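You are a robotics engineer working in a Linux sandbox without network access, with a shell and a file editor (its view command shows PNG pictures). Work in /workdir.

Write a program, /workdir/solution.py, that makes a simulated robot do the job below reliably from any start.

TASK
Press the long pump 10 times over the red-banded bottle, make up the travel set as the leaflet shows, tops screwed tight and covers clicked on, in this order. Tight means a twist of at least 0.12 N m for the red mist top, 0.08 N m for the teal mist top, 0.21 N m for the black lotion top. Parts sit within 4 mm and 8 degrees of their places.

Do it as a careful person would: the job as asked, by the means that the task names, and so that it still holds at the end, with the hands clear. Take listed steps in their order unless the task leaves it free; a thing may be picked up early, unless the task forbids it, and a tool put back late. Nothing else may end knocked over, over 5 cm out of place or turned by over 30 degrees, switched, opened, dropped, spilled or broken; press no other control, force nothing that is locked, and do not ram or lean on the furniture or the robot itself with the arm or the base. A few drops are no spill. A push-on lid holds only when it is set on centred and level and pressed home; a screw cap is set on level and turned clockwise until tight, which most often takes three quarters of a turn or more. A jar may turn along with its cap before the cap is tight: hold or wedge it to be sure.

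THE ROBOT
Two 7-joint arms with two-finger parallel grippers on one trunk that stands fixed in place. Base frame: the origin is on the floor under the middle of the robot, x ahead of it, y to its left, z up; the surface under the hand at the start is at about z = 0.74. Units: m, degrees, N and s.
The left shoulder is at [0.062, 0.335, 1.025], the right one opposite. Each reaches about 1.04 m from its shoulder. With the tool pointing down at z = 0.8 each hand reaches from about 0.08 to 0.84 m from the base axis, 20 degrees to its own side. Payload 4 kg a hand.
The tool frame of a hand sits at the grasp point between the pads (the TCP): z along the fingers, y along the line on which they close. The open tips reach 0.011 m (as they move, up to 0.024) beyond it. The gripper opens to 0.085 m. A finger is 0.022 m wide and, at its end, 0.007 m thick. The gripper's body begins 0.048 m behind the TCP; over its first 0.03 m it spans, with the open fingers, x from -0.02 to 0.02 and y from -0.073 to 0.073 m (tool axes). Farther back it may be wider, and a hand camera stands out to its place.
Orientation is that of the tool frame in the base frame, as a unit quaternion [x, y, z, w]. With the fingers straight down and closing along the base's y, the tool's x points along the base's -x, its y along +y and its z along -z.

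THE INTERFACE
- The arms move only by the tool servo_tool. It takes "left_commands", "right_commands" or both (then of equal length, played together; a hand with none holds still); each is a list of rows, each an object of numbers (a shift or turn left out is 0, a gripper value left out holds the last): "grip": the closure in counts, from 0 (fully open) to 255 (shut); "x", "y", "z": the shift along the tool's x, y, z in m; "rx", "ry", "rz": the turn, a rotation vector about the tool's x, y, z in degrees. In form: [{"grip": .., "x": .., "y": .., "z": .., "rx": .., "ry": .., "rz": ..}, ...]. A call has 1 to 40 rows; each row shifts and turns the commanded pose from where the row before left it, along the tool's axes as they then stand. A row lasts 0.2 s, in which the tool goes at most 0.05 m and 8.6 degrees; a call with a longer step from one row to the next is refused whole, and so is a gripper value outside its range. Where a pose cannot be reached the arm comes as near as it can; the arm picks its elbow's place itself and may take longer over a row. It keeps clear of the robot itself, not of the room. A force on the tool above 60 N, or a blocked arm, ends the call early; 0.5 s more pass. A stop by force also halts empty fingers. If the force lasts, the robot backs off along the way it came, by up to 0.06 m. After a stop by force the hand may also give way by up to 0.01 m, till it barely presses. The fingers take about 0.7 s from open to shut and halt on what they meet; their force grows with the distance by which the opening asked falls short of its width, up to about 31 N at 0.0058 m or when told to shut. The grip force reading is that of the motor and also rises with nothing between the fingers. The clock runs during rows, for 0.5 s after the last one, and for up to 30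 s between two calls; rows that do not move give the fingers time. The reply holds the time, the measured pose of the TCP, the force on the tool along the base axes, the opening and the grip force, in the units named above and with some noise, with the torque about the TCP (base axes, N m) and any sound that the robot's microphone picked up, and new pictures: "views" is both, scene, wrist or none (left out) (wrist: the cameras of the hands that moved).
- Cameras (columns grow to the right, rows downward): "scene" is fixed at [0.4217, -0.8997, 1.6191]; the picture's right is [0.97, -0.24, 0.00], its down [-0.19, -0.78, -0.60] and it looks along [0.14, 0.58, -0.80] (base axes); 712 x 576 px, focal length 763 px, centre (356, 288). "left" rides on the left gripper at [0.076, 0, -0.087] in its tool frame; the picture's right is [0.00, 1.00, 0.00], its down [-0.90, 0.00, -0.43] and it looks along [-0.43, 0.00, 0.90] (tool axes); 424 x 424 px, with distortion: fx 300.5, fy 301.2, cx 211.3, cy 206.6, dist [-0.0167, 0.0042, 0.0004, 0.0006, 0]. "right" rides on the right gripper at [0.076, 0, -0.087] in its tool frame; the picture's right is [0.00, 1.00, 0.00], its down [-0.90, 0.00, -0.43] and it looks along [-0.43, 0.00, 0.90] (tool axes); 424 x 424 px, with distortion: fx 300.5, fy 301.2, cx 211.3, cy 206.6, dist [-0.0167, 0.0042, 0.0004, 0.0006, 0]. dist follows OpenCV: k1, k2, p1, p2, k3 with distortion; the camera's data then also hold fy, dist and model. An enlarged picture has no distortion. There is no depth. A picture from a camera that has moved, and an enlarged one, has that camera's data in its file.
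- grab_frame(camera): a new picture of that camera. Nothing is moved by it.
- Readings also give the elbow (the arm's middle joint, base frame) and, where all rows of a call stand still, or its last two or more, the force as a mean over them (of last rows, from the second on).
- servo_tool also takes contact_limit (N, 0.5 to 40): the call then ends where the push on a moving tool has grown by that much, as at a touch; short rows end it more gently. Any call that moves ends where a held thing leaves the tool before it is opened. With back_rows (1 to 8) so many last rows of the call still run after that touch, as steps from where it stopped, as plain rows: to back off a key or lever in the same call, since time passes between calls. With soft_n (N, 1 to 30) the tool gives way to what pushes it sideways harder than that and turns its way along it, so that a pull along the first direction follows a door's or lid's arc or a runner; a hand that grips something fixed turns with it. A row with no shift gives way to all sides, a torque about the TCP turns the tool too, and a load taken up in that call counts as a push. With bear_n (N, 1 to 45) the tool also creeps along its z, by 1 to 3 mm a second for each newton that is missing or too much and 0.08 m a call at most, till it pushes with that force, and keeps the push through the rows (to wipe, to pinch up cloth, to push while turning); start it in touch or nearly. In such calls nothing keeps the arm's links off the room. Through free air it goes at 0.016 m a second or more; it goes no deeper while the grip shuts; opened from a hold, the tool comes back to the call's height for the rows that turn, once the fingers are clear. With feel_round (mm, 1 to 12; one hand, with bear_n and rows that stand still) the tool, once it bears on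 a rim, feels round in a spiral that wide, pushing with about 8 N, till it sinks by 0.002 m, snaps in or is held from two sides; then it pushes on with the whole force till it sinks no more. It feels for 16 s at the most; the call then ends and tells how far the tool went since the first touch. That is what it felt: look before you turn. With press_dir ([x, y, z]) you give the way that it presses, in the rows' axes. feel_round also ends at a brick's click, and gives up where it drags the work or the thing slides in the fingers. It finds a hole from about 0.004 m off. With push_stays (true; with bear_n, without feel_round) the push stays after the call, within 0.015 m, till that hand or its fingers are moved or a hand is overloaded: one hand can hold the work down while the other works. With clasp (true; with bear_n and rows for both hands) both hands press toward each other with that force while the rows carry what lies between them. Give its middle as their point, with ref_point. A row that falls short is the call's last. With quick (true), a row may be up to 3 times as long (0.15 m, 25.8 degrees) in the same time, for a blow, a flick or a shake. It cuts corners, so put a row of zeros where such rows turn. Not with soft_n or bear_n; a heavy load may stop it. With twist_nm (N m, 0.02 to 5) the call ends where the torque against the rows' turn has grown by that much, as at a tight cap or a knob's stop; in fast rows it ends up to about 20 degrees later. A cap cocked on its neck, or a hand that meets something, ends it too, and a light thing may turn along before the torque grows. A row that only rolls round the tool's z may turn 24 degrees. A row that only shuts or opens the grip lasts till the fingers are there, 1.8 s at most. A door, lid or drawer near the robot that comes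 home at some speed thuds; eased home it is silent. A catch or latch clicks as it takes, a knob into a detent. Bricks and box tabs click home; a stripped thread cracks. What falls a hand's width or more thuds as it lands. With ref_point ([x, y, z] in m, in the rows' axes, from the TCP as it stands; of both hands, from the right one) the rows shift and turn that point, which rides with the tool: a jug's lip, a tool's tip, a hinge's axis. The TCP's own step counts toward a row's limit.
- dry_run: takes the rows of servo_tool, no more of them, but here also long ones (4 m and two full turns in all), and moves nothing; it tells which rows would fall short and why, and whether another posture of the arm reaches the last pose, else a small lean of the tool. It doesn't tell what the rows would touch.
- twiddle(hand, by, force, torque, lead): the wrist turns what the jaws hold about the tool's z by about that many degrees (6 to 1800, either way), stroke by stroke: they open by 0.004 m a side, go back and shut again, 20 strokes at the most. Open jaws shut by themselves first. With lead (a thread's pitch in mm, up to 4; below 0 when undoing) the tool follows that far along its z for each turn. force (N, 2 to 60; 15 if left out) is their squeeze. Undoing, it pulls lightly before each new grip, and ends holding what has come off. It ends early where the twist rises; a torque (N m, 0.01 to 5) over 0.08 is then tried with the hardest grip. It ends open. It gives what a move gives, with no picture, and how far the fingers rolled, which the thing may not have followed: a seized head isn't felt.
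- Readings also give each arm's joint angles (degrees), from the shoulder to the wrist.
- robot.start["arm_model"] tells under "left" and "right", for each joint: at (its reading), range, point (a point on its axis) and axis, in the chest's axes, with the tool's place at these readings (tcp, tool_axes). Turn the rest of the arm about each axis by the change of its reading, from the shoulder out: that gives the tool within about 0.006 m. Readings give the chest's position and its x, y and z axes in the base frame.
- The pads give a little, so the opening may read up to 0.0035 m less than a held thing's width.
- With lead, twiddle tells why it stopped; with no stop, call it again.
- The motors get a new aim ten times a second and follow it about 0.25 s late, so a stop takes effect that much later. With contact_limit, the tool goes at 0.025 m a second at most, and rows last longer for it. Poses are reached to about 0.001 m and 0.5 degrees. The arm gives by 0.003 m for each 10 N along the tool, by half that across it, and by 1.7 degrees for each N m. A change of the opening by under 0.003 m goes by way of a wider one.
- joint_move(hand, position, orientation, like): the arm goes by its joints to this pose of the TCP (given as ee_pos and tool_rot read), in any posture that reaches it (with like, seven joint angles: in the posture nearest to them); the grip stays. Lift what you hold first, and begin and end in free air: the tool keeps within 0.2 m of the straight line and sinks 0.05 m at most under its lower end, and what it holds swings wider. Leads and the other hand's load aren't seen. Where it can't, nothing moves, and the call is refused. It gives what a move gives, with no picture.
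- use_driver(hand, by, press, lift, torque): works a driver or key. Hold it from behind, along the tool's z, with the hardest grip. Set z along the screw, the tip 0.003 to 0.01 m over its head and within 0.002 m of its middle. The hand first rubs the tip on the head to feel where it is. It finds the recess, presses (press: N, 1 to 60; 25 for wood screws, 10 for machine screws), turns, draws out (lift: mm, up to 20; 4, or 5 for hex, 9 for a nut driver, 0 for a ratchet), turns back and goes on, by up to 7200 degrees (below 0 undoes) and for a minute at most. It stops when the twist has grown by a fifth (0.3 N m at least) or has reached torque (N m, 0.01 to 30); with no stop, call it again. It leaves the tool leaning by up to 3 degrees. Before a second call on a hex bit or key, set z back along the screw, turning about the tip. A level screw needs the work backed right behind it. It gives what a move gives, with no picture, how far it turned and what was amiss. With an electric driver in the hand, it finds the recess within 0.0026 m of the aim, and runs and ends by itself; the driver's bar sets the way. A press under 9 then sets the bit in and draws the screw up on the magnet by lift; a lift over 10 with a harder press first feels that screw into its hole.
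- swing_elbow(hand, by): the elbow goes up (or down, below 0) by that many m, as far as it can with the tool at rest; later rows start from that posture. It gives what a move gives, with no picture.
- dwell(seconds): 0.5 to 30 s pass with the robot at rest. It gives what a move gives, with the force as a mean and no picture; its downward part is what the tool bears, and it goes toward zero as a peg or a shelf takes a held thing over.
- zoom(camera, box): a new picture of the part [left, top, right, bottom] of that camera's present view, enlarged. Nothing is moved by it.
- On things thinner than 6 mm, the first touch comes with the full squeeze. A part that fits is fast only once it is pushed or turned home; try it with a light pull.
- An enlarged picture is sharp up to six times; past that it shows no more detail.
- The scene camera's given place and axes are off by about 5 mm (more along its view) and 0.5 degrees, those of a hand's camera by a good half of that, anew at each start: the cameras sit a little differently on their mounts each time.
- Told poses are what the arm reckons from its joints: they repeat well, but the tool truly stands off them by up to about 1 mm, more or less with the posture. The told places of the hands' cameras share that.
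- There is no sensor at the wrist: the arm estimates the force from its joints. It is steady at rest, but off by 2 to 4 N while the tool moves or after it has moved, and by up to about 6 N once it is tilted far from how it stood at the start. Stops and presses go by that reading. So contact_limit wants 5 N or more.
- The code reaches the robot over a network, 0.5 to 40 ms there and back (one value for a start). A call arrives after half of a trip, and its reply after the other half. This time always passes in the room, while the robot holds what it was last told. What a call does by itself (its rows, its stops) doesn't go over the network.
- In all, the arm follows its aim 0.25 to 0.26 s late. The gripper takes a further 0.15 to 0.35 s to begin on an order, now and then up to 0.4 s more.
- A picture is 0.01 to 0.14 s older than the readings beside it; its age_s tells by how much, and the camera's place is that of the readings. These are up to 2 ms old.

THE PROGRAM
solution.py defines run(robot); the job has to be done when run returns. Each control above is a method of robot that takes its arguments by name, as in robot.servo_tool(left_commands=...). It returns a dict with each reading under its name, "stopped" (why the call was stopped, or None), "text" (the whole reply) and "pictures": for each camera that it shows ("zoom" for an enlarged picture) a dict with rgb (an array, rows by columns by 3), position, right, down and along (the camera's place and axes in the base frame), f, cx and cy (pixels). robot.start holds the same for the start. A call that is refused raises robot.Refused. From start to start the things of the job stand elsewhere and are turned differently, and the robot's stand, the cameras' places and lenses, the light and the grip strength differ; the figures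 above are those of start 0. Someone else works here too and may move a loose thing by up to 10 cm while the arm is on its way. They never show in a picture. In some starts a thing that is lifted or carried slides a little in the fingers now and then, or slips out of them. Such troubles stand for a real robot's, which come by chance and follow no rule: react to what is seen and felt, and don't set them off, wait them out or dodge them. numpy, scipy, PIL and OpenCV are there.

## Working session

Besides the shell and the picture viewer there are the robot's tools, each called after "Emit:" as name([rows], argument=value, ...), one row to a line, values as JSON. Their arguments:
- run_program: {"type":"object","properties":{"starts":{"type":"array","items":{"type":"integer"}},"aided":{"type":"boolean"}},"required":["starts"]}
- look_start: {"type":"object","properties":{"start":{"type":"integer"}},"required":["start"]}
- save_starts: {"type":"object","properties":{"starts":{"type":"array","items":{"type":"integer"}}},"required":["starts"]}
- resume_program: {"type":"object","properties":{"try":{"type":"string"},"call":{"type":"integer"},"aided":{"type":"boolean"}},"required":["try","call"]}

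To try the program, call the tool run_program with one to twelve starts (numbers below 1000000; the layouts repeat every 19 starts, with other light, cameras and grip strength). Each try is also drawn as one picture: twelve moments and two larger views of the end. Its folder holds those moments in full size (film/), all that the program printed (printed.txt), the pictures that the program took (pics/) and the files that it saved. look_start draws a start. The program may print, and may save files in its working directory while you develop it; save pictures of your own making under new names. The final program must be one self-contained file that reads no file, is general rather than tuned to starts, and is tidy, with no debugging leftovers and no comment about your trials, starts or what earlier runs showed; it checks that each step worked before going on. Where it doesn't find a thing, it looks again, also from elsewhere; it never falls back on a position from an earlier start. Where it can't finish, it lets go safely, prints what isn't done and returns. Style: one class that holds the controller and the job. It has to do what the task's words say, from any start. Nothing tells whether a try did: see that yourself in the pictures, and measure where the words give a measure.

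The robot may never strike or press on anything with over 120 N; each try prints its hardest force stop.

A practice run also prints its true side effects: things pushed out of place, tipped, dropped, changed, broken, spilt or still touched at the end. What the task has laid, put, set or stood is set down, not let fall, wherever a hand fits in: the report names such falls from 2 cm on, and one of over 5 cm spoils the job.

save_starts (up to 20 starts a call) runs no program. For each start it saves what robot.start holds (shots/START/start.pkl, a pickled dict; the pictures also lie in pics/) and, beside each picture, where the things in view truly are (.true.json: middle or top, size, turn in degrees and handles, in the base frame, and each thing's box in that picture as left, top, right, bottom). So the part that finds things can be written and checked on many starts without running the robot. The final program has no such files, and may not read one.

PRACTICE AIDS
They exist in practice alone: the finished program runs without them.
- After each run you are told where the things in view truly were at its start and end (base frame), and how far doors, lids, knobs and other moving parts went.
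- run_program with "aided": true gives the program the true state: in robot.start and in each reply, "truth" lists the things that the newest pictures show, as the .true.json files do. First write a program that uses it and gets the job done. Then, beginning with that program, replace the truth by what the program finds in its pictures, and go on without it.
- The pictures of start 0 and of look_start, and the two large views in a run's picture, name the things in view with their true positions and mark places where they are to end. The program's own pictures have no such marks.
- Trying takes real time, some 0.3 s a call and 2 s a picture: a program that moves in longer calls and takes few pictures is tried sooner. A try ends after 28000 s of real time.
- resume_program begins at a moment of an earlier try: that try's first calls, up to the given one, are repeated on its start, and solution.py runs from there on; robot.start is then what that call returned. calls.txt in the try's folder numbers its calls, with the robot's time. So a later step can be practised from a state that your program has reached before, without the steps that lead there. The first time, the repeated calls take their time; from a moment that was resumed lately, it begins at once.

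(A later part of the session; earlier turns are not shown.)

```bash
cd /workdir; cat src/a_head.py src/b_move.py
```

```text
"""Fill the red-banded bottle and make up the travel set.

The right hand does the work and its camera does all the looking.  The left hand holds each
bottle while its top is screwed on.  A pose is (x, y, z, yaw, pitch): at yaw 0 and pitch 0 the
fingers point down with the camera on the robot's side; pitch leans them away from the camera.
"""
import contextlib
import itertools
from functools import partial

import cv2
import numpy as np
from scipy import ndimage
from scipy.optimize import least_squares
from scipy.spatial.distance import cdist
from scipy.spatial.transform import Rotation

TABLE = 0.74
SHOULDER = {'left': np.array([0.062, 0.335, 1.025]), 'right': np.array([0.062, -0.335, 1.025])}
CAMERA, CAMERA_AXIS = np.array([0.076, 0, -0.087]), np.array([-0.429, 0, 0.903])    # in the tool's frame
SURVEY = [(0.36, -0.60, 1.06, -20, 10), (0.56, -0.52, 1.04, 0, 25), (0.54, -0.40, 1.03, 10, 30),
          (0.48, -0.26, 1.06, 70, 20), (0.56, -0.36, 1.05, 70, 25), (0.50, -0.44, 1.05, 90, 25),
          (0.54, -0.50, 1.08, 175, 15), (0.56, -0.36, 1.08, 190, 15), (0.44, -0.06, 1.05, 270, 0),
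          (0.56, -0.48, 1.07, 270, 20), (0.68, -0.42, 1.04, 285, 25)]
LEFT_PARK = (0.40, 0.40, 1.15)
# Where each hand starts its work, and the arm's joint angles there.
READY = {'left': np.array([0.43, 0.02, 0.99, 90, -80]), 'right': np.array([0.43, -0.50, 1.14, 0, 0])}
POSTURE = {'left': [20, 48, 22, 124, 84, -95, -11], 'right': [7, 16, 45, 76, -11, 92, -143]}
YAWS = np.arange(-40.0, 390, 10)
PITCHES = (0, 10, -10, 20, -20, 30, -30, 40, -40, 50)
STROKE = (290, 200, 110)                # the right hand's yaws on a top, from the left hand's heading
MAP_ORIGIN, MAP_SIZE, MAP_STEP = np.array([0.10, -1.00]), np.array([1.00, 1.30]), 0.005
WORK_MIDDLE, WORK_HALF = np.array([0.58, -0.42]), np.array([0.34, 0.46])

COLOURS = ('red', 'teal', 'black')
THINGS = ['pump', 'red bottle', 'teal bottle', 'black bottle', 'jar', 'red cover', 'teal cover',
          'red top', 'teal top', 'black top', 'caddy']
HOLES = {'red': -0.075, 'teal': -0.027, 'black': 0.021, 'jar': 0.073}   # along the caddy
CADDY_TOP = 0.030
BOTTLE_TALL = 0.091
RACK_TOP = 0.080
PUMP_TALL, PUMP_STROKE, SPOUT_REACH, PUMP_PRESSES = 0.208, 0.020, 0.062, 10
TUBE_LONG = 0.073
THREAD_PITCH, THREAD_TURN = 0.003, 540
TRIAL_PULL, TRIAL_TURN = 0.016, 30      # how far a top is pulled up and turned to feel whether it is tight
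LEFT_GAP = 0.038                        # the left hand's opening between the bottles
TOP_SET = 0.0847                        # a top's collar over its bottle's foot, before it is screwed down
# The height of each kind of thing's foot over the table, once it is in the set.
SEATS = {'bottle': 0.006, 'jar': 0.006, 'top': 0.0858, 'cover': 0.0991}

# How each kind of thing is gripped: its width, the room beside each finger, how far the finger
# tips reach past its axis, and the height over its foot that the fingers stay above.
GRIPS = {'bottle': (0.031, 0.008, 0.016, 0.047), 'top': (0.023, 0.006, 0.006, 0.002),
         'cover': (0.0185, 0.009, 0.009, 0.010), 'jar': (0.042, 0.008, 0.008, 0.028),
         'caddy': (0.068, 0.008, 0.012, 0.007), 'tube': (0.003, 0.005, 0.006, 0.002)}
# The ways in which a fallen top may rest, flat or propped up: the height of its foot, and its slope.
RESTS = ((0.0115, 0), (0.025, 18), (0.039, 30), (0.056, 48), (0.07, 70))
# Where it may then be gripped, in order of choice: the part, and how far from the foot.
HANDLES = (('top', 0.0075), ('tube', -0.028), ('tube', -0.042), ('tube', -0.056))
LIFTS = {'bottle': 0.015, 'top': TUBE_LONG + 0.012, 'cover': 0.02, 'jar': 0.02, 'caddy': 0.015}
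# The least likeness at which a kind of thing counts as seen.
SURE = {'bottle': 0.18, 'top': 0.35, 'cover': 0.5, 'jar': 0.35, 'pump': 0.22, 'caddy': 0.45,
        'mark': 0.18, 'spout': 0.2, 'lotion spout': 0.5, 'racked spout': 0.25,
        'lying red top': 0.4, 'lying teal top': 0.4, 'lying black top': 0.3}
# Upright parts of each kind: (middle along it, half length, half width, rounding, low, high).
PARTS = {'bottle': [(0, 0, 0, 0.0157, 0, 0.076), (0, 0, 0, 0.0105, 0.076, BOTTLE_TALL)],
         'top': [(0, 0, 0, 0.0115, 0, 0.015), (0, 0, 0, 0.008, 0.015, 0.039), (0, 0, 0, 0.002, -TUBE_LONG, 0)],
         'spout': [(0.012, 0.009, 0, 0.006, 0.027, 0.036)],
         'cover': [(0, 0, 0, 0.0095, 0, 0.028)], 'jar': [(0, 0, 0, 0.021, 0, 0.043)],
         'caddy': [(0, 0.1075, 0.034, 0, 0, CADDY_TOP)], 'rack': [(0, 0.035, 0.075, 0, 0, RACK_TOP - 0.002)],
         'pump': [(0, 0, 0, 0.037, 0, 0.140), (0, 0, 0, 0.017, 0.140, 0.170), (0, 0, 0, 0.013, 0.170, PUMP_TALL),
                  (0.032, 0.030, 0, 0.008, 0.190, PUMP_TALL)],
         'leaflet': [(0.1 + 0.5 * low, 0.1, 0.22, 0, low, low + 0.02) for low in np.arange(0, 0.27, 0.02)]}

# Colours are (red over green, green over blue, brightness) as logarithms, less those of the table.
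# A tint gives the weights by which it stands out at an edge, then its lower and upper bounds.
TINTS = {'red': [(3, 0, 0), (0.35, -9, -9), (9, 0.4, 9)],
         'teal': [(-3, 0, 0), (-9, -0.65, -9), (-0.42, 0.05, 9)],
         'black': [(0, 0, -1.7), (-0.3, -9, -9), (0.2, 9, -0.6)],
         'grey': [(-4, -4, 0), (-0.4, -0.65, -9), (-0.06, -0.15, 9)],
         'light': [(0, 0, 4), (-9, -9, -9), (9, 9, 9)],
         'shade': [(0, 0, -2.5), (-9, -9, -9), (9, 9, 9)]}


def arc(tint, radius, height, first, last, count, inward=(-1, 0), alone=True):
    """Outline points on a level ring; angles count from the side that faces the camera.

    inward is the step in (radius, height) onto the tinted side; alone says that the tint
    does not go on beyond the edge.
    """
    return [[radius, height, angle, *inward, alone, *np.ravel(TINTS[tint])]
            for angle in np.linspace(first, last, count)]


def flanks(tint, radius, low, high, count):
    """Outline points on the two sides of an upright cylinder."""
    return [row for height in np.linspace(low, high, count)
            for row in arc(tint, radius, height, -90, 90, 2)]


def outlines():
    """The outline of each thing, with heights counted from the face that it stands on."""
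    shapes = {
        'jar': arc('grey', 0.0205, 0.043, 95, 265, 14) + arc('grey', 0.021, 0.0405, -65, 65, 8, alone=False)
        + arc('grey', 0.021, 0.0, -50, 50, 4, (0, 1)),
        'pump': arc('black', 0.0162, 0.144, -80, 80, 10) + flanks('black', 0.0162, 0.146, 0.157, 3)
        + arc('black', 0.013, PUMP_TALL, 110, 250, 8),
        'hole': arc('shade', 0.0164, CADDY_TOP, -170, 170, 20, alone=False),
        'big hole': arc('shade', 0.0219, CADDY_TOP, 60, 300, 16, alone=False)
        + arc('light', 0.0219, SEATS['jar'], 130, 230, 8, alone=False),
        'collar': [row for side in (-1, 1) for row in arc('black', 0.0113, 0.001, 50 * side, 90 * side, 4)
                   + arc('black', 0.0113, 0.014, 90 * side, 130 * side, 4)] + arc('black', 0.0113, 0.014, 160, 200, 3),
        'neck': arc('light', 0.0105, 0.0787, -90, 90, 14, alone=False)
        + arc('light', 0.0093, 0.0797, -90, 90, 14, (1, 0), alone=False),
    }
    for tint in COLOURS:
        shapes[tint + ' bottle'] = (arc(tint, 0.0156, 0.0360, -60, 60, 10, (0, 1))
                                    + arc(tint, 0.0156, 0.0538, -60, 60, 10, (0, -1))
                                    + flanks(tint, 0.0156, 0.042, 0.048, 2) + shapes['neck'][::3])
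        shapes[tint + ' top'] = arc(tint, 0.0111, 0.001, -80, 80, 10) + flanks(tint, 0.0111, 0.003, 0.012, 3)
        shapes[f'lying {tint} top'] = (flanks(tint, 0.0113, 0.003, 0.012, 4) + arc(tint, 0.0113, 0, -60, 60, 4, (0, 1))
                                       + arc(tint, 0.0113, 0.015, -80, 80, 2, (0, -1), alone=False))
    shapes['black top'] += arc('black', 0.0075, 0.035, 120, 240, 5)
    shapes['lying black top'] += (flanks('black', 0.0033, 0.0225, 0.025, 2) + flanks('black', 0.0058, 0.0175, 0.0175, 1)
                                  + arc('black', 0.004, 0.0365, -90, 90, 2, (0, -1))
                                  + flanks('grey', 0.0038, -0.008, -0.003, 2) + flanks('grey', 0.0017, -0.06, -0.02, 4))
    for tint in COLOURS[:2]:
        shapes[tint + ' top'] += arc(tint, 0.0059, 0.0388, 90, 270, 8)
        shapes[f'lying {tint} top'] += flanks(tint, 0.0061, 0.031, 0.036, 3) + flanks('grey', 0.0017, -0.068, -0.02, 6)
        shapes[tint + ' cover'] = arc(tint, 0.0087, 0.028, -171, 171, 20)
    return {name: np.array(rows, float) for name, rows in shapes.items()}


def heading(degrees):
    """The level unit vector of an azimuth."""
    angle = np.radians(degrees)
    return np.stack([np.cos(angle), np.sin(angle)], -1)


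def pointing(degrees, slope):
    """The unit vector of an azimuth that rises by a slope."""
    level, rise = np.moveaxis(heading(slope), -1, 0)
    return np.concatenate([heading(degrees) * level[..., None], rise[..., None]], -1)


def azimuth(vector):
    return np.degrees(np.arctan2(vector[..., 1], vector[..., 0]))


def wrap(degrees):
    return (degrees + 180) % 360 - 180


def grid(centre, half, step):
    """A grid of places about a centre, as rows x columns x 2."""
    half = np.broadcast_to(half, 2)
    axes = [c + step * np.arange(-round(h / step), round(h / step) + 1) for c, h in zip(centre, half)]
    return np.dstack(np.meshgrid(*axes, indexing='ij'))


def project(view, points):
    """Pixels of points in a picture; points behind the camera land far outside it."""
    seen = (points - view['place']) @ (view['lens'] @ view['axes']).T
    return (seen[..., :2] / np.maximum(seen[..., 2:], 1e-4)).astype(np.float32)


def cast(view, pixels, height):
    """Where the rays through pixels meet a level plane."""
    rays = np.c_[pixels, np.ones(len(pixels))] @ np.linalg.inv(view['lens']).T @ view['axes']
    return view['place'] + rays * (height - view['place'][2]) / rays[:, 2:]


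def sample(image, pixels):
    """The image's values at an array of pixels."""
    flat = np.clip(pixels.reshape(-1, 2), -1, 1000)
    padded = np.resize(flat, (-(-len(flat) // 1024), 1024, 2))
    values = cv2.remap(image, padded, None, cv2.INTER_LINEAR, borderMode=cv2.BORDER_REPLICATE)
    return values.reshape(-1, *image.shape[2:])[:len(flat)].reshape(pixels.shape[:-1] + image.shape[2:])


def warmth(view, places, height, weights=(2, 2, 1)):
    """How wood-coloured and light a picture is at places on a level plane."""
    points = np.concatenate([places, np.full_like(places[..., :1], height)], -1)
    return sample(view['image'], project(view, points)) @ weights


def in_sight(view, pixels):
    """Which pixels lie in the picture and clear of the fingers."""
    aside, row = np.abs(pixels[..., 0] - view['lens'][0, 2]), pixels[..., 1]
    between = aside < 2100 * view['gap'] / 2 + 5
    return (aside < 205) & (row > 4) & (row < np.where(between, 390, 230 + 200 * view['gap']))


def kind_of(name):
    return name.split()[-1]


def attitude(poses):
    """The tool's rotation at one pose or many."""
    angles = np.asarray(poses, float)[..., 3:5] * [1, -1]
    return Rotation.from_euler('ZY', angles, degrees=True) * Rotation.from_quat([0, 1, 0, 0])


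def shifted(poses, level=(0, 0), up=0.0, back=0.0):
    """Poses moved by a level step, upward, and back along the fingers."""
    poses = np.array(poses, float)
    poses[..., :3] += attitude(poses).apply([0, 0, -back]) + [0, 0, up]
    poses[..., :2] += level
    return poses


def densify(path, step, turn):
    """The poses along a path of straight legs, at most a step and a turn apart."""
    legs = [np.array(path[:1], float)]
    for start, end in zip(path, path[1:]):
        change = np.subtract(end, start)
        count = max(np.linalg.norm(change[:3]) / step, np.hypot(*change[3:]) / turn, 1)
        legs.append(np.linspace(start, end, int(np.ceil(count)) + 1)[1:])
    return np.vstack(legs)


def best_first(poses, costs):
    """The poses that will do, in the order of their costs."""
    order = np.argsort(costs)
    return np.asarray(poses)[order[np.isfinite(costs[order])]]


def finger_tip(gap):
    """How far the finger tips reach beyond the TCP at an opening."""
    return np.sqrt(0.0575 ** 2 - (gap / 2 - 0.0057) ** 2) - 0.033


def hand_balls(gap):
    """The hand at an opening, as balls (x, y, z, radius) in the tool's frame."""
    half, tip = gap / 2, finger_tip(gap)
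    swing = 0.68 - 9.4 * gap
    knuckle = np.array([0.0306 + 0.0317 * np.cos(swing), -0.083 + 0.0317 * np.sin(swing)])
    joint = np.array([half + 0.0255, tip - 0.0505])
    finger = [(0.0075, half + 0.0035, tip - 0.0035, 0.0035), (0.0075, half + 0.0035, tip - 0.013, 0.0035),
              (0.006, half + 0.006, tip - 0.026, 0.006), (0.006, half + 0.015, tip - 0.039, 0.007),
              (0.006, *joint, 0.007), (0.005, *(joint + knuckle) / 2, 0.008), (0.005, *knuckle, 0.008),
              (0.013, half / 2 + 0.011, tip / 2 - 0.06, 0.007)]
    balls = [(a * x, b * y, z, radius) for x, y, z, radius in finger for a in (-1, 1) for b in (-1, 1)]
    balls += [(0, y, -0.068, 0.02) for y in (-0.02, 0, 0.02)]
    balls += [(0, 0, -0.105, 0.04), (0, 0, -0.14, 0.044), (0, 0, -0.19, 0.048), (0, 0, -0.25, 0.048),
              (0, 0, -0.31, 0.06), (0.076, 0, -0.098, 0.026), (0.055, 0, -0.125, 0.026),
              (0.068, -0.025, -0.165, 0.03), (0.068, 0.025, -0.165, 0.03), (-0.05, 0, -0.105, 0.022)]
    return np.array(balls)


def open_gap(name):
    width, spare = GRIPS[kind_of(name)][:2]
    return width + 2 * spare


def gripping(name, place, base, yaw, pitch):
    """The poses in which the fingers grip a thing that stands at a place."""
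    width, _, past, floor = GRIPS[kind_of(name)]
    lean = np.radians(pitch)
    height = base + floor + 0.011 * np.abs(np.sin(lean)) + past * np.cos(lean)
    poses = np.stack(np.broadcast_arrays(place[..., 0], place[..., 1], height, yaw, pitch), -1)
    return shifted(poses, back=finger_tip(width) - past)


def righting(thing, yaw):
    """The change of pitch by which a hand at a yaw stands a thing upright."""
    return (90 - thing.get('slope', 90)) * np.cos(np.radians(thing['yaw'] - yaw))


def parts_of(name):
    return PARTS[kind_of(name)] + (PARTS['spout'] if name == 'black top' else [])


def skin_of(name, yaw):
    """Points on a thing's surface, from the middle of its foot."""
    points = []
    for middle, long, wide, rounding, low, high in parts_of(name):
        for along, side in itertools.product(np.unique(np.linspace(-long, long, 9)), {-wide, wide}):
            ring = ((middle + along) * heading(yaw) + side * heading(yaw + 90)
                    + np.unique(rounding * heading(np.arange(0, 360, 60)), axis=0))
            points += [(*place, height) for place in ring for height in np.linspace(low, high, 3)]
    return np.array(points)


class TravelSet:
    """The controller and the job.  A step that cannot go on raises RuntimeError."""

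    def __init__(self, robot):
        self.robot = robot
        self.now = dict(robot.start)
        self.shapes = outlines()
        self.mount, self.table = np.zeros(6), TABLE
        self.things = {}        # name: {'place': (x, y), 'base': height of its foot, 'yaw', and 'slope' if it lies}
        self.held = None        # the right hand's load: 'foot' in the tool's frame, the 'pitch' that has it upright
        self.dropped = set()    # the things that have slipped out of the fingers and are yet to be set right
        self.slots = {}         # where each top hangs in the rack
        self.placed = []        # the things that are in the set
        self.clasping = False   # whether the left hand's fingers are about a bottle
        self.way = None         # the heading from which the left hand reaches the caddy
        self.clutter = None     # distances to whatever else stands on the table
        self.table_edge = 0.3
        self.presses = 0
        self.heard = ''         # the sounds since this was last cleared

    # ---------------------------------------------------------------- moving

    def frame(self, hand='right'):
        return np.array(self.now[hand + '_ee_pos'], float), Rotation.from_quat(self.now[hand + '_tool_rot'])

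    def pose(self, hand='right'):
        """The hand's pose, with the yaw counted on as the last joint stands."""
        place, rotation = self.frame(hand)
        yaw = azimuth(rotation.apply([0, 1, 0])) - 90
        fingers = rotation.apply([0, 0, 1])
        roll = self.now[hand + '_joint angles'][6]
        near = azimuth(place - SHOULDER[hand]) + 180 + (roll if hand == 'right' else -roll)
        pitch = np.degrees(np.arctan2(fingers[:2] @ heading(yaw), -fingers[2]))
        return np.r_[place, near + wrap(yaw - near), pitch]

    def gap(self, hand='right'):
        return self.now[hand + '_finger_gap']

    def servo(self, hand, rows, **options):
        """Play rows; gives why they were stopped, or None."""
        for first in range(0, len(rows), 40):
            self.now.update(self.robot.servo_tool(**{hand + '_commands': rows[first:first + 40]}, **options))
            self.heard += self.now['text'].partition('heard:')[2].partition('\n')[0]
            if self.now['stopped']:
                break
        if self.held:
            self.track_load()
        return self.now['stopped']

    def track_load(self):
        """Note where the held thing is now; it is an error if it has left the fingers."""
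        name = self.held['name']
        if self.gap() < 0.4 * GRIPS[self.held['part']][0] or 'left the tool' in str(self.now['stopped']):
            self.held = None
            self.dropped.add(name)
            self.things[name]['base'] = self.ground(name)
            raise RuntimeError(f'the {name} slipped out of the fingers')
        place, rotation = self.frame()
        foot = place + rotation.apply(self.held['foot'])
        self.things[name] = {'place': foot[:2], 'base': foot[2], 'yaw': wrap(self.pose()[3] + self.held['turn'])}

    def ground(self, name):
        """The height at which a thing stands until it goes into the set."""
        return self.table + RACK_TOP * (kind_of(name) == 'top')

    def rows(self, hand, path, step, turn):
        """The rows that lead from where the hand is through the poses of a path."""
        poses = densify([self.pose(hand), *path], step, turn)
        rotations = Rotation.concatenate([self.frame(hand)[1], attitude(poses[1:])])
        shifts = rotations[:-1].inv().apply(np.diff(poses[:, :3], axis=0))
        turns = (rotations[:-1].inv() * rotations[1:]).as_rotvec(degrees=True)
        return [dict(zip(('x', 'y', 'z', 'rx', 'ry', 'rz'), map(float, row))) for row in np.c_[shifts, turns]]

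    def move(self, path, hand='right', step=0.04, gap=None, **options):
        """Go through poses in straight legs; gives why the hand was stopped, or None."""
        rows = self.rows(hand, path, step, 8.0)
        if gap is not None:
            rows[0]['grip'] = self.counts(gap)
        return self.servo(hand, rows, **options)

    def glide(self, path, hand='right', **options):
        """A move through free air, which nothing should stop."""
        stopped = self.move(path, hand, **options)
        if stopped or np.linalg.norm(self.frame(hand)[0] - path[-1][:3]) > 0.02:
            raise RuntimeError(f'the {hand} hand fell short: {stopped}')

    def settle(self, pose, hand='right', point=(0, 0, 0)):
        """Go to a nearby pose, and correct until a point of the tool is where that pose puts it."""
        aim = pose[:3] + attitude(pose).apply(point)
        self.glide([pose], hand, step=0.02)
        for _ in range(3):
            place, rotation = self.frame(hand)
            error = aim - place - rotation.apply(point)
            if np.linalg.norm(error[:2]) < 0.0006 and abs(error[2]) < 0.0015:
                break
            self.nudge(0.5 * error, hand)

    def nudge(self, shift, hand='right', rows=1, **options):
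        """Shift the commanded pose by a step in base axes."""
        step = self.frame(hand)[1].inv().apply(shift) / rows
        return self.servo(hand, [dict(zip('xyz', map(float, step)))] * rows, **options)

    @staticmethod
    def counts(gap):
        return int(np.interp(gap, [0, 0.0184, 0.0312, 0.0583, 0.085], [255, 200, 160, 80, 0]))

    def fingers(self, gap, hand='right'):
        self.servo(hand, [{'grip': self.counts(gap)}])

    def get_ready(self, hand):
        """Swing an arm into the posture from which it works."""
        pose = READY[hand]
        self.now.update(self.robot.joint_move(hand=hand, position=pose[:3].tolist(), like=POSTURE[hand],
                                              orientation=attitude(pose).as_quat().tolist()))

    def twisted(self):
        """Whether the right arm's elbow or wrist has gone over, which leaves it little room to move."""
        swivel, lean, _, _, roll, bend, _ = self.now['right_joint angles']
        return abs(swivel) > 110 or lean < -20 or (bend < 0 and abs(roll) > 100)

    def unwind(self):
        """Raise the right hand and swing its arm back into posture, unless it carries a thing upright."""
        if self.held and self.held['name'] not in self.dropped:
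            return
        rise = densify([self.pose(), shifted(self.pose(), up=1.1 - self.pose()[2])], 0.01, 5)[1:]
        if self.room(rise, np.vstack([hand_balls(self.gap()), self.load_balls()])).min() > 0:
            self.move(rise[-1:])
        if self.pose()[2] > 1.02:
            with contextlib.suppress(self.robot.Refused):
                self.get_ready('right')

    def in_reach(self, path, hand='right'):
        rows = self.rows(hand, path, 0.15, 40)
        try:
            return 'short' not in self.robot.dry_run(**{hand + '_commands': rows})['text']
        except self.robot.Refused:
            return False

    # ---------------------------------------------------------------- planning

    def distances(self, points, skip, hand):
        """How far points are from the table, the things on it and the other hand, up to 0.1 m."""
        nearest = np.minimum(points[:, 2] - self.table, 0.1)
        if self.clutter is not None:
            cells = (points - np.r_[MAP_ORIGIN, self.table]) / MAP_STEP
            nearest = np.minimum(nearest, ndimage.map_coordinates(self.clutter, cells.T, order=1, mode='nearest'))
        for name, thing in self.things.items():
            if name in skip or (self.held and name == self.held['name']):
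                continue
            offset = points[:, :2] - thing['place']
            close = np.flatnonzero((offset ** 2).sum(1) < (0.45 if name == 'leaflet' else 0.2) ** 2)
            along, side = (offset[close] @ heading(thing['yaw'] + turn) for turn in (0, 90))
            height = points[close, 2] - thing['base']
            for middle, long, wide, rounding, low, high in parts_of(name):
                level = np.hypot(np.maximum(np.abs(along - middle) - long, 0), np.maximum(np.abs(side) - wide, 0))
                upright = np.maximum(np.maximum(low - height, height - high), 0)
                nearest[close] = np.minimum(nearest[close], np.hypot(np.maximum(level - rounding, 0), upright))
        other = 'left' if hand == 'right' else 'right'
        if other not in skip:
            place, rotation = self.frame(other)
            balls = hand_balls(self.gap(other))
            close = np.flatnonzero(np.linalg.norm(points - place - rotation.apply([0, 0, -0.15]), axis=1) < 0.32)
            apart = cdist(points[close], place + rotation.apply(balls[:, :3])) - balls[:, 3]
            nearest[close] = np.minimum(nearest[close], apart.min(1))
        return nearest

    def room(self, poses, balls, skip=(), hand='right'):
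        """The clearance of each ball at each pose."""
        poses = np.atleast_2d(poses)
        points = poses[:, None, :3] + balls[:, :3] @ attitude(poses).as_matrix().transpose(0, 2, 1)
        return self.distances(points.reshape(-1, 3), skip, hand).reshape(len(poses), -1) - balls[:, 3]

    @staticmethod
    def strain(poses, hand='right'):
        """How near the arm is to its limits at each pose: 0 at ease, 1 at about the limit."""
        poses = np.atleast_2d(poses)
        fingers = attitude(poses).apply([0, 0, 1])
        wrist = poses[:, :3] - 0.3095 * fingers - SHOULDER[hand]
        span = np.linalg.norm(wrist, axis=1)
        limits = [(span - (0.67 if hand == 'right' else 0.61)) / 0.06, (0.32 - span) / 0.06, np.zeros(len(poses))]
        if hand == 'right':
            dip = np.arccos(np.clip((span ** 2 - 0.078) / (0.629 * span), -1, 1)) - np.arcsin(wrist[:, 2] / span)
            forearm = np.c_[heading(azimuth(wrist)) * np.cos(dip)[:, None], -np.sin(dip)]
            bend = np.degrees(np.arccos(np.clip((forearm * fingers).sum(1), -1, 1)))
            limits += [(np.abs(poses[:, 3] - azimuth(wrist) - 180) - 150) / 40, (bend - 100) / 17]
        return np.max(limits, 0)

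    def hazard(self, poses, balls, skip=(), hand='right'):
        """A cost for each pose that grows as it nears things or the arm's limits; inf if it won't do."""
        room, strain = self.room(poses, balls, skip, hand), self.strain(poses, hand)
        nearness = np.clip(1 - room / 0.03, 0, 1) / np.maximum(room, 1e-4) * (0.001 + 0.12 * balls[:, 3]).clip(0, 0.004)
        return np.where((room.min(1) > 0.001) & (strain < 1), nearness.sum(1) + 0.5 * strain ** 2, np.inf)

    def load_balls(self):
        """The held thing as points in the tool's frame."""
        if not self.held:
            return np.zeros((0, 4))
        skin = attitude([0, 0, 0, 0, self.held['pitch']]).inv().apply(skin_of(self.held['name'], self.held['turn']))
        return np.c_[skin + self.held['foot'], np.zeros(len(skin))]

    def come_clear(self):
        """Raise the right hand straight out of whatever it or its load is on or in."""
        balls = np.vstack([hand_balls(self.gap()), self.load_balls()])
        for _ in range(3):
            poses = np.array([shifted(self.pose(), up=up) for up in np.arange(0, 0.13, 0.005)])
            first = (self.room(poses, balls).min(1) > 0.003).argmax()
            if first:
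                self.move([poses[first]], step=0.01)

    def route(self, goal, hand, gap):
        """A way to a pose that keeps clear of everything, rising or drawing back as needed, or None."""
        start = self.pose(hand)
        balls = hand_balls(self.gap(hand))
        if gap is not None:
            balls = np.unique(np.vstack([balls, hand_balls(gap)]), axis=0)
        if hand == 'right':
            balls = np.vstack([balls, self.load_balls()])

        def toll(path):
            poses = densify(path, 0.012, 5)[1:]
            leaving = (np.abs(poses - start) < [0.007, 0.007, 0.007, 3, 3]).all(1)
            costs = np.where(leaving, 0, self.hazard(poses, balls, hand=hand))
            return np.linalg.norm(np.diff(path, axis=0)[:, :3], axis=1).sum() + 0.1 * costs.sum()

        def exits(pose):
            inward = SHOULDER[hand][:2] - pose[:2]
            inward *= 0.12 / np.linalg.norm(inward)
            rear = -0.09 * heading(pose[3]) * np.sign(pose[4] + 1)
            ways = [way for up in (0, 0.04, 0.08, 0.13, 0.19) for way in (
                [shifted(pose, up=up)], [shifted(pose, inward, up)],
                [shifted(pose, rear, min(up, 0.02)), shifted(pose, rear, up)])]
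            return [(toll([pose, *way]), way) for way in ways]

        pairs = [(cost + more, out, back[::-1])
                 for (cost, out), (more, back) in itertools.product(exits(start), exits(goal))]
        bounds = [ends + np.linalg.norm(out[-1][:3] - back[0][:3]) for ends, out, back in pairs]
        ways = []
        for index in np.argsort(bounds):
            if bounds[index] > (ways[2][0] if len(ways) > 2 else 99):
                break
            ends, out, back = pairs[index]
            ways = sorted(ways + [(ends + toll([out[-1], back[0]]), [*out, *back, goal])], key=lambda way: way[0])
        for cost, path in ways[:8]:
            path = [b for a, b in zip([start] + path, path) if np.abs(b - a).max() > 1e-6] or [goal]
            if np.isfinite(cost) and self.in_reach(path, hand):
                return path
        return None

    def travel(self, goals, hand='right', gap=None):
        """Go to the first of these poses to which there is a clear way; gives which it was."""
        if hand == 'right' and self.twisted():
            self.unwind()
        for index, goal in enumerate(np.reshape(goals, (-1, 5))[:10]):
            path = self.route(goal, hand, gap)
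            if path:
                self.glide(path, hand, step=0.025 if self.held else 0.04, gap=gap)
                return index
        raise RuntimeError(f'the {hand} hand has no clear way')
```

```bash
cd /workdir; cat src/c_see.py
```

```text
    # ---------------------------------------------------------------- seeing

    def develop(self, picture, gap):
        """A picture of the right camera, undistorted, in colours relative to the table's."""
        lens = np.array([[picture['f'], 0, picture['cx']],
                         [0, picture.get('fy', picture['f']), picture['cy']], [0, 0, 1]])
        rgb = picture['rgb']
        if picture.get('dist') is not None:
            rgb = cv2.undistort(rgb, lens, np.array(picture['dist'], float))
        image = cv2.GaussianBlur(np.log(rgb.astype(np.float32) + 6), (0, 0), 0.6)
        image = image @ np.float32([[1, 0, 1 / 3], [-1, 1, 1 / 3], [0, -1, 1 / 3]])
        pixels = image[:230:3, ::3].reshape(-1, 3)
        warm = pixels[:, 0] + pixels[:, 1] > 0.35
        view = {'image': image - np.median(pixels[warm] if warm.any() else pixels, 0),
                'lens': lens, 'gap': gap,
                'told': (np.array(picture['position'], float),
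                         np.array([picture['right'], picture['down'], picture['along']], float))}
        return self.mounted(view, self.mount)

    @staticmethod
    def mounted(view, mount):
        """The view with the camera shifted and turned on its mount."""
        place, axes = view['told']
        return dict(view, place=place + mount[:3] @ axes,
                    axes=Rotation.from_rotvec(mount[3:6]).as_matrix() @ axes)

    def flatten(self, view, step):
        """The picture laid out on the table, and which of its cells the camera sees."""
        cells = grid(MAP_ORIGIN + MAP_SIZE / 2, MAP_SIZE / 2, step)
        pixels = project(view, np.dstack([cells, np.full(cells.shape[:2], self.table)]))
        return sample(view['image'], pixels), in_sight(view, pixels)

    def grain_matches(self, views):
        """Patches of wood grain found in two views each: (view, view, pixels, pixels)."""
        step, patch, play = 0.001, 24, 16
        reach = patch + play
        flats = []
        for view in views:
            image, seen = self.flatten(view, step)
            grey = np.ascontiguousarray(image[..., 2])
            flats.append((cv2.GaussianBlur(grey, (0, 0), 0.8) - cv2.GaussianBlur(grey, (0, 0), 6),
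                          ndimage.minimum_filter(seen, 2 * reach + 1, mode='constant')))
        matches = []
        for (i, (one, seen)), (j, (other, also)) in itertools.combinations(enumerate(flats), 2):
            found = []
            for row, col in np.argwhere((seen & also)[::30, ::30]) * 30:
                fit = cv2.matchTemplate(other[row - reach:row + reach + 1, col - reach:col + reach + 1],
                                        one[row - patch:row + patch + 1, col - patch:col + patch + 1],
                                        cv2.TM_CCOEFF_NORMED)
                a, b = np.unravel_index(fit.argmax(), fit.shape)
                if fit[a, b] < 0.7 or min(a, b) < 1 or max(a, b) > 2 * play - 1:
                    continue
                peak = fit[a - 1:a + 2, b - 1:b + 2]
                mixed = (peak[2, 2] + peak[0, 0] - peak[2, 0] - peak[0, 2]) / 4
                bend = -np.array([[peak[:, 1] @ [1, -2, 1], mixed], [mixed, peak[1] @ [1, -2, 1]]])
                if np.linalg.eigvalsh(bend)[0] > 0.003:
                    shift = np.linalg.solve(bend, [peak[2, 1] - peak[0, 1], peak[1, 2] - peak[1, 0]]) / 2
                    found.append([[row, col], [row + a - play + shift[0], col + b - play + shift[1]]])
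            if found:
                points = np.dstack([MAP_ORIGIN + step * np.array(found), np.full((len(found), 2), self.table)])
                matches.append((i, j, project(views[i], points[:, 0]), project(views[j], points[:, 1])))
        return matches

    def calibrate(self, views):
        """Find how the camera sits on its mount, so that the table's grain agrees in all views."""
        matches = self.grain_matches(views)
        count = sum(len(match[2]) for match in matches)
        if count < 100:
            return views
        spread = np.array([0.003, 0.003, 0.006, 0.006, 0.006, 0.006, 0.001])

        def misfit(guess):
            seated = [self.mounted(view, guess * spread) for view in views]
            height = TABLE + guess[6] * spread[6]
            gaps = np.vstack([(cast(seated[i], a, height) - cast(seated[j], b, height))[:, :2]
                              / (seated[i]['place'][2] - height) for i, j, a, b in matches]).ravel() / 0.0015
            return np.r_[np.sign(gaps) * np.sqrt(np.log1p(gaps ** 2) * 100 / count), guess]

        found = least_squares(misfit, np.zeros(7), max_nfev=60).x * spread
        self.mount, self.table = found[:6], TABLE + found[6]
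        return [self.mounted(view, self.mount) for view in views]

    def likeness(self, view, shape, feet, axes, play, tinted):
        """How well an outline fits the picture at each foot and axis, from -1 to 1; 0 where out of sight.

        play is how far off, in metres, the place may be and still fit.  Unless tinted, the
        edges alone count, which places them more exactly.
        """
        radius, height, angle, out, up = shape[:, :5].T[..., None]
        weights, lower, upper = np.split(shape[:, 6:].astype(np.float32), 3, 1)
        seen = in_sight(view, project(view, feet + height.mean() * axes))
        fit = np.zeros(len(feet))
        if not seen.any():
            return fit
        feet, axes = feet[seen, None], axes[seen, None]
        side = np.cross(axes, view['place'] - feet)
        far = np.linalg.norm(side, axis=2, keepdims=True)
        turn = angle / 90 * np.arccos(np.minimum(radius / far, 0.5))
        way = np.cos(turn) * np.cross(side / far, axes) + np.sin(turn) * (side / far)
        points, inward = feet + radius * way + height * axes, out * way + up * axes
        pixels = project(view, points)
        across = project(view, points + 0.001 * inward) - pixels
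        length = np.maximum(1.6, play * view['lens'][0, 0] / np.linalg.norm(points - view['place'], axis=2))
        across *= (length / (np.linalg.norm(across, axis=2) + 1e-6))[..., None]
        inner, outer, beyond = (sample(view['image'], pixels + k * across) for k in (1, -1, -2.2))
        edges = ((inner - outer) * weights).sum(2)
        if tinted:
            within, without = (np.clip(np.minimum(colour - lower, upper - colour).min(2) / 0.15 + slack, 0, 1)
                               for colour, slack in ((inner, 1), (beyond, 0.3)))
            marks = np.tanh(edges) * within * (1 - shape[:, 5] * without)
            fit[seen] = marks.mean(1) - 0.5 * marks.std(1)
        else:
            fit[seen] = np.tanh(edges / 2).mean(1)
        return fit

    def agreement(self, views, shape, places, base, play, tinted=True, axes=(0, 0, 1)):
        """The likeness at each place in the views that show it best."""
        feet = np.c_[places.reshape(-1, 2), np.broadcast_to(base, places.size // 2)]
        axes = np.broadcast_to(axes, feet.shape)
        fits = np.sort([self.likeness(view, shape, feet, axes, play, tinted) for view in views], 0)
        return np.average(fits[-3:], 0, [1, 2, 2][-len(views):]).reshape(places.shape[:-1])

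    def sharpen(self, views, shape, place, base):
        """Home in on an outline near a place; gives the place and how well the outline fits."""
        for play, tinted in ((0.002, True), (0.001, False), (0.0005, False), (0.00025, False)):
            places = grid(place, 2 * play, play / 2)
            fits = self.agreement(views, shape, places, base, play, tinted)
            weights = np.maximum(fits - fits.max() + 0.02, 0) ** 2
            place = np.tensordot(weights, places, 2) / weights.sum()
        return place, float(self.agreement(views, shape, place[None], base, 0.0015)[0])

    def candidates(self, views, shape, base, centre, half):
        """The likeliest places of an outline in a region, as (place, fit), the best first."""
        places = grid(centre, half, 0.004 if np.max(half) > 0.02 else 0.002)
        fits = self.agreement(views, shape, places, base, 0.003 if np.max(half) > 0.02 else 0.0015)
        peaks = np.argwhere(fits == ndimage.maximum_filter(fits, 5))
        peaks = peaks[np.argsort(-fits[tuple(peaks.T)])[:6]]
        found = [self.sharpen(views, shape, places[tuple(peak)], base) for peak in peaks]
        return sorted(found, key=lambda option: -option[1])

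    def find_lying(self, name, views, centre, half):
        """The likeliest pose of a top on its side, as (x, y, z of its foot, azimuth, slope), and its fit."""
        def fits(poses, shape, play):
            return self.agreement(views, shape, poses[:, :2], poses[:, 2], play, axes=pointing(*poses[:, 3:].T))

        shape, random = self.shapes['lying ' + name], np.random.default_rng(0)
        places = grid(centre, half, 0.005).reshape(-1, 2)
        groups = [np.c_[places, np.tile([self.table + height, yaw, slope], (len(places), 1))]
                  for yaw in range(0, 360, 20) for height, slope in RESTS]
        marks = np.concatenate([fits(group, shape[shape[:, 1] >= 0][::2], 0.003) for group in groups])
        poses = np.vstack(groups)
        for scale in 0.8 ** np.arange(14):
            poses = np.repeat(poses[np.argsort(-marks)[:int(100 * scale) + 20]], 25, 0)
            poses += scale * random.normal(0, [0.002, 0.002, 0.002, 6, 6], poses.shape)
            marks = fits(poses, shape, 0.0012 + 0.0018 * scale)
        best = np.argsort(-marks)[:20]
        return np.median(poses[best], 0), marks[best].mean()

    def marks_of(self, slot):
        """The outlines that show at one of the caddy's holes, the highest first, as (shape, height of its foot)."""
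        marks = [(self.shapes[name], self.table + SEATS[kind_of(name)])
                 for name in self.placed[::-1] if name.split()[0] == slot]
        if len(marks) == 1 and slot != 'jar':
            marks.insert(0, (self.shapes['neck'], marks[0][1]))
        return marks or [(self.shapes['big hole' if slot == 'jar' else 'hole'], self.table)]

    def find_caddy(self, views, centre, half):
        """The caddy's (x, y, yaw) from its holes and what stands in them, and how well they fit."""
        step = 0.003
        places = grid(centre, np.add(half, 0.08), step)
        along = np.array(list(HOLES.values()))
        maps = [np.max([self.agreement(views, shape, places, base, step) for shape, base in self.marks_of(slot)], 0)
                for slot in HOLES]
        best = (-np.inf, None)
        for yaw in range(0, 360, 2):
            shifts = np.round(along[:, None] * heading(yaw) / step).astype(int)
            fits = sum(np.roll(fit, -shift, (0, 1)) for fit, shift in zip(maps, shifts))
            if fits.max() > best[0]:
                best = fits.max(), places[np.unravel_index(fits.argmax(), fits.shape)] + along[:, None] * heading(yaw)
        holes, fits = zip(*(max((self.sharpen(views, shape, hole, base) for shape, base in self.marks_of(slot)),
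                                key=lambda option: option[1]) for hole, slot in zip(best[1], HOLES)))
        way, middle = np.polyfit(along, holes, 1, w=np.maximum(fits, 0.01) ** 2)
        return np.r_[middle, azimuth(way)], float(np.sort(fits)[1:].mean())

    def find_spout(self, views, place):
        """The azimuth of the long pump's spout, and how well it shows."""
        turns = np.arange(0, 360, 0.5)
        along = np.linspace(0.4, 0.92, 7)[:, None, None] * SPOUT_REACH
        fits = 0
        for view in views:
            def band(side):
                places = place + along * heading(turns) + side * heading(turns + 90)
                return warmth(view, places, self.table + PUMP_TALL - 0.006)
            middle = np.mean([band(side) for side in np.linspace(-0.005, 0.005, 5)], 0)
            marks = np.tanh(((band(0.018) + band(-0.018)) / 2 - middle) / 2)
            fits = fits + (marks.mean(0) + marks.min(0)) / 2 / len(views)
        fits = ndimage.gaussian_filter1d(fits, 4, mode='wrap')
        return turns[fits.argmax()], fits.max()

    def find_lotion_spout(self, view):
        """The azimuth of the lotion top's spout in a view from straight above, and how well it shows."""
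        top = self.things['black top']

        def edges(rim, outward, height):
            outer, inner = (warmth(view, rim + out * outward, top['base'] + height) for out in (0.001, -0.001))
            return np.tanh((outer - inner) / 2).mean(-1)

        def spout_edge(along, side, facing):
            along, side = np.broadcast_arrays(np.c_[along], np.c_[side])
            return edges(place + along * heading(turns) + side * heading(turns + 90), heading(turns + facing), 0.036)

        ring, places = heading(np.arange(0, 360, 10)), grid(top['place'], 0.005, 0.00025).reshape(-1, 1, 2)
        place = places[edges(places + 0.0113 * ring, ring, 0.012).argmax()]
        turns = np.arange(0, 360, 0.5)[:, None]
        crossing = np.min([spout_edge(np.linspace(0.008, 0.010, 5), 0.0061 * way, 90 * way) for way in (-1, 1)], 0)
        beyond = np.mean([spout_edge(np.linspace(0.013, 0.019, 7), 0.0059 * way, 90 * way) for way in (-1, 1)]
                         + [spout_edge(0.021, np.linspace(-0.004, 0.004, 7), 0)], 0)
        fits = ndimage.gaussian_filter1d(crossing + beyond, 2, mode='wrap') / 2

        # The bottle's shoulder shows as a wood-coloured ring, which only the spout breaks.
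        shoulder = place + np.c_[np.linspace(0.0115, 0.0145, 7)] * heading(turns)
        tint = warmth(view, shoulder, top['base'], (1, 1, 0)).max(1)
        both = fits + 2 * ndimage.uniform_filter1d(np.median(tint) - tint, 110, mode='wrap')
        near = np.abs(wrap(turns - turns[both.argmax()])[:, 0]) < 8
        return wrap(turns[np.where(near, fits, -1).argmax(), 0]), both.max()

    def look(self):
        """A picture from the right hand at rest."""
        self.servo('right', [{}], views='wrist')
        return self.develop(self.now['pictures']['right'], self.gap())

    def steady(self, pitch):
        """The nearest pitch that doesn't tip the held thing far."""
        return np.clip(pitch, self.held['pitch'] - 20, self.held['pitch'] + 20) if self.held else pitch

    def outlook(self, name, angles):
        """Pictures of a thing from above, for each (turn from outward, pitch) that the arm gets to."""
        thing, views = self.things[name], []
        target = np.r_[thing['place'], self.table + (0.19 if name == 'pump' else 0.04)]
        outward = azimuth(target - SHOULDER['right'])
        for turn, pitch in angles:
            poses, costs = [], []
            for far, more, lean in itertools.product((0.24, 0.28, 0.33, 0.38), (0, -20, 20), (0, -10, 10)):
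                pose = np.r_[target, outward + turn + more, self.steady(pitch + lean)]
                pose[:3] -= attitude(pose).apply(CAMERA + far * np.array([-0.3, 0, 0.954]))
                poses.append(pose)
                costs.append(abs(far - 0.27) + abs(more) / 200 + abs(lean) / 100 + 20 * max(0.93 - pose[2], 0))
            costs = costs + self.hazard(poses, np.vstack([hand_balls(0.085), self.load_balls()]))
            try:
                self.travel(best_first(poses, costs)[:3], gap=None if self.held else 0.085)
            except RuntimeError:
                continue
            views.append(self.look())
        return views

    def spot(self, name, views, centre, half):
        """Look for a thing in a region of the views; notes its place and tells whether it shows."""
        if self.lies(name):
            return self.spot_lying(name, views, centre, half)
        kind = kind_of(name)
        base = self.things[name]['base'] if name in self.things and name not in self.dropped else self.ground(name)
        yaw = self.things[name]['yaw'] if name in self.things else 0.0
        if kind == 'caddy':
            found, fit = self.find_caddy(views, centre, half)
            options = [(found[:2], fit)]
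            yaw = found[2]
        else:
            others = [thing['place'] for other, thing in self.things.items()
                      if other != name and kind_of(other) in ('bottle', 'cover', 'jar', 'pump')
                      and abs(thing['base'] - base) < 0.003 and not (self.held and self.held['name'] == other)]
            shapes = [self.shapes['collar' if name == 'black top' and len(views) == 1 else name]]
            if kind == 'bottle' and np.max(half) < 0.02:
                shapes.append(self.shapes['neck'])
            options = [(place, fit) for shape in shapes
                       for place, fit in self.candidates(views, shape, base, centre, half)
                       if all(np.linalg.norm(place - other) > 0.018 for other in others)]
        place, fit = max(options, key=lambda option: option[1], default=(centre, 0))
        astray = kind == 'top' and name in self.dropped and np.linalg.norm(place - self.slots[name]) > 0.008
        if fit < SURE[kind] or astray:
            fallen = len(views) > 1 if name in self.dropped else len(views) > 3 and name in self.things
            return fallen and self.spot_lying(name, views, centre, half)
        self.things[name] = {'place': place, 'base': base, 'yaw': yaw}
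        if kind == 'caddy':
            self.note_set()
        if kind == 'top' and base < self.table + RACK_TOP + 0.002:
            self.note_rack(name)
        return True

    def spot_lying(self, name, views, centre, half):
        """The same for a top that has fallen on its side."""
        if kind_of(name) != 'top':
            return False
        pose, fit = self.find_lying(name, views, centre, half)
        if fit < SURE['lying ' + name]:
            return False
        self.things[name] = {'place': pose[:2], 'base': pose[2], 'yaw': pose[3], 'slope': pose[4]}
        self.dropped.add(name)
        return True

    def lies(self, name):
        return 'slope' in self.things.get(name, ())

    def hole(self, slot):
        caddy = self.things['caddy']
        return caddy['place'] + HOLES[slot] * heading(caddy['yaw'])

    def seat(self, name):
        """The place of a thing in the set, and the height of its foot there."""
        return {'place': self.hole(name.split()[0]), 'base': self.table + SEATS[kind_of(name)]}

    def note_set(self):
        """Place the things that are in the set by the caddy."""
        for name in self.placed:
            self.things[name].update(self.seat(name))

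    def note_rack(self, found):
        """Place the rack by the tops that stand in it, one of which has just been found; they face the robot."""
        names = [tint + ' top' for tint in COLOURS]
        if 'rack' in self.things:
            shift = self.things[found]['place'] - self.slots[found]
            if np.linalg.norm(shift) > 0.008:
                self.slots = {name: place + shift for name, place in self.slots.items()}
                self.things['rack']['place'] = self.things['rack']['place'] + shift
                for name in set(names) - set(self.placed):
                    self.things[name]['place'] = self.slots[name]
        elif all(name in self.things for name in names):
            places = np.array([self.things[name]['place'] for name in names])
            across = np.linalg.svd(places - places.mean(0))[2][1]
            yaw = azimuth(across * np.sign(-across[0]))
            self.things['rack'] = {'place': places.mean(0), 'base': self.table, 'yaw': yaw}
            for name in names:
                self.things[name]['yaw'], self.slots[name] = yaw, self.things[name]['place']

    def search(self, name):
        """Look for a thing from several sides: around its last place, then all over the table.

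        Gives the views that were taken.
        """
        views = self.outlook(name, ((40, 20), (90, 10), (160, -10)))
        if views and self.spot(name, views, self.things[name]['place'], 0.14):
            return views
        for pose in SURVEY:
            self.travel([(*pose[:2], pose[2] + up, pose[3], self.steady(pose[4])) for up in (0, 0.05)])
            views.append(self.look())
        if not self.spot(name, views, WORK_MIDDLE, WORK_HALF):
            raise RuntimeError(f'the {name} is not to be found')
        return views

    def confirm(self, name, views, within=0.008):
        """Make sure of a thing's place, from elsewhere if the views don't show it; it is an error if it has moved."""
        last = self.things[name]
        if not (views and self.spot(name, views, last['place'], 0.008)):
            self.search(name)
        found = self.things[name]
        if (np.linalg.norm(found['place'] - last['place']) > within or abs(wrap(found['yaw'] - last['yaw'])) > 4
                or found.keys() != last.keys()):
            raise RuntimeError(f'the {name} has been moved')

    def map_table(self, views):
        """Find the table's near edge, the leaflet, and whatever else stands about."""
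        cells = grid(MAP_ORIGIN + MAP_SIZE / 2, MAP_SIZE / 2, MAP_STEP)
        wood = seen = 0
        for view in views:
            image, inside = self.flatten(view, MAP_STEP)
            wood = wood + (inside & (np.abs(image[..., 0] - 0.01) < 0.12) & (np.abs(image[..., 1] - 0.06) < 0.29)
                           & (image[..., 2] > -0.9))
            seen = seen + inside
        share = wood / np.maximum(seen, 1)
        rise = np.convolve(share[:70, 40:200].mean(1), [1, 1, 1, -1, -1, -1], 'valid')
        self.table_edge = MAP_ORIGIN[0] + MAP_STEP * (rise.argmax() + 2.5)

        feet = grid((0.82, -0.42), (0.2, 0.22), MAP_STEP).reshape(-1, 2)
        best = (0.3, None)
        for yaw in range(-24, 25, 2):
            line = feet[:, None] + np.linspace(-0.2, 0.2, 21)[:, None] * heading(yaw + 90)
            sides = [(line + step * heading(yaw) - MAP_ORIGIN) / MAP_STEP for step in (-0.008, 0.008)]
            before, behind = (sample(np.float32(share), np.float32(side)[..., ::-1]) for side in sides)
            fits = (before - behind).mean(1)
            if fits.max() > best[0]:
                best = fits.max(), {'place': feet[fits.argmax()], 'base': self.table, 'yaw': yaw}
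        if best[1]:
            self.things['leaflet'] = best[1]

        footing = np.min([self.footing(name, cells) for name in self.things], 0)
        taken = (wood == 0) & (cells[..., 0] > self.table_edge + 0.015) & (footing > 0.012)
        taken = ndimage.binary_opening(taken, np.ones((3, 3)))
        depth = ndimage.distance_transform_edt(taken) * MAP_STEP
        height = np.where(taken, np.clip(0.03 + 4 * (depth - 0.02), 0.03, 0.11), -1)
        solid = np.arange(0, 0.24, MAP_STEP) <= height[..., None]
        self.clutter = np.float32(ndimage.distance_transform_edt(~solid) * MAP_STEP - MAP_STEP / 2)

    def footing(self, name, places):
        """How far places on the table are from a thing, seen from above."""
        thing = self.things[name]
        along, side = ((places - thing['place']) @ heading(thing['yaw'] + turn) for turn in (0, 90))
        return np.min([np.hypot(np.maximum(np.abs(along - middle) - long, 0), np.maximum(np.abs(side) - wide, 0))
                       - rounding for middle, long, wide, rounding, _, _ in parts_of(name)], 0)
```

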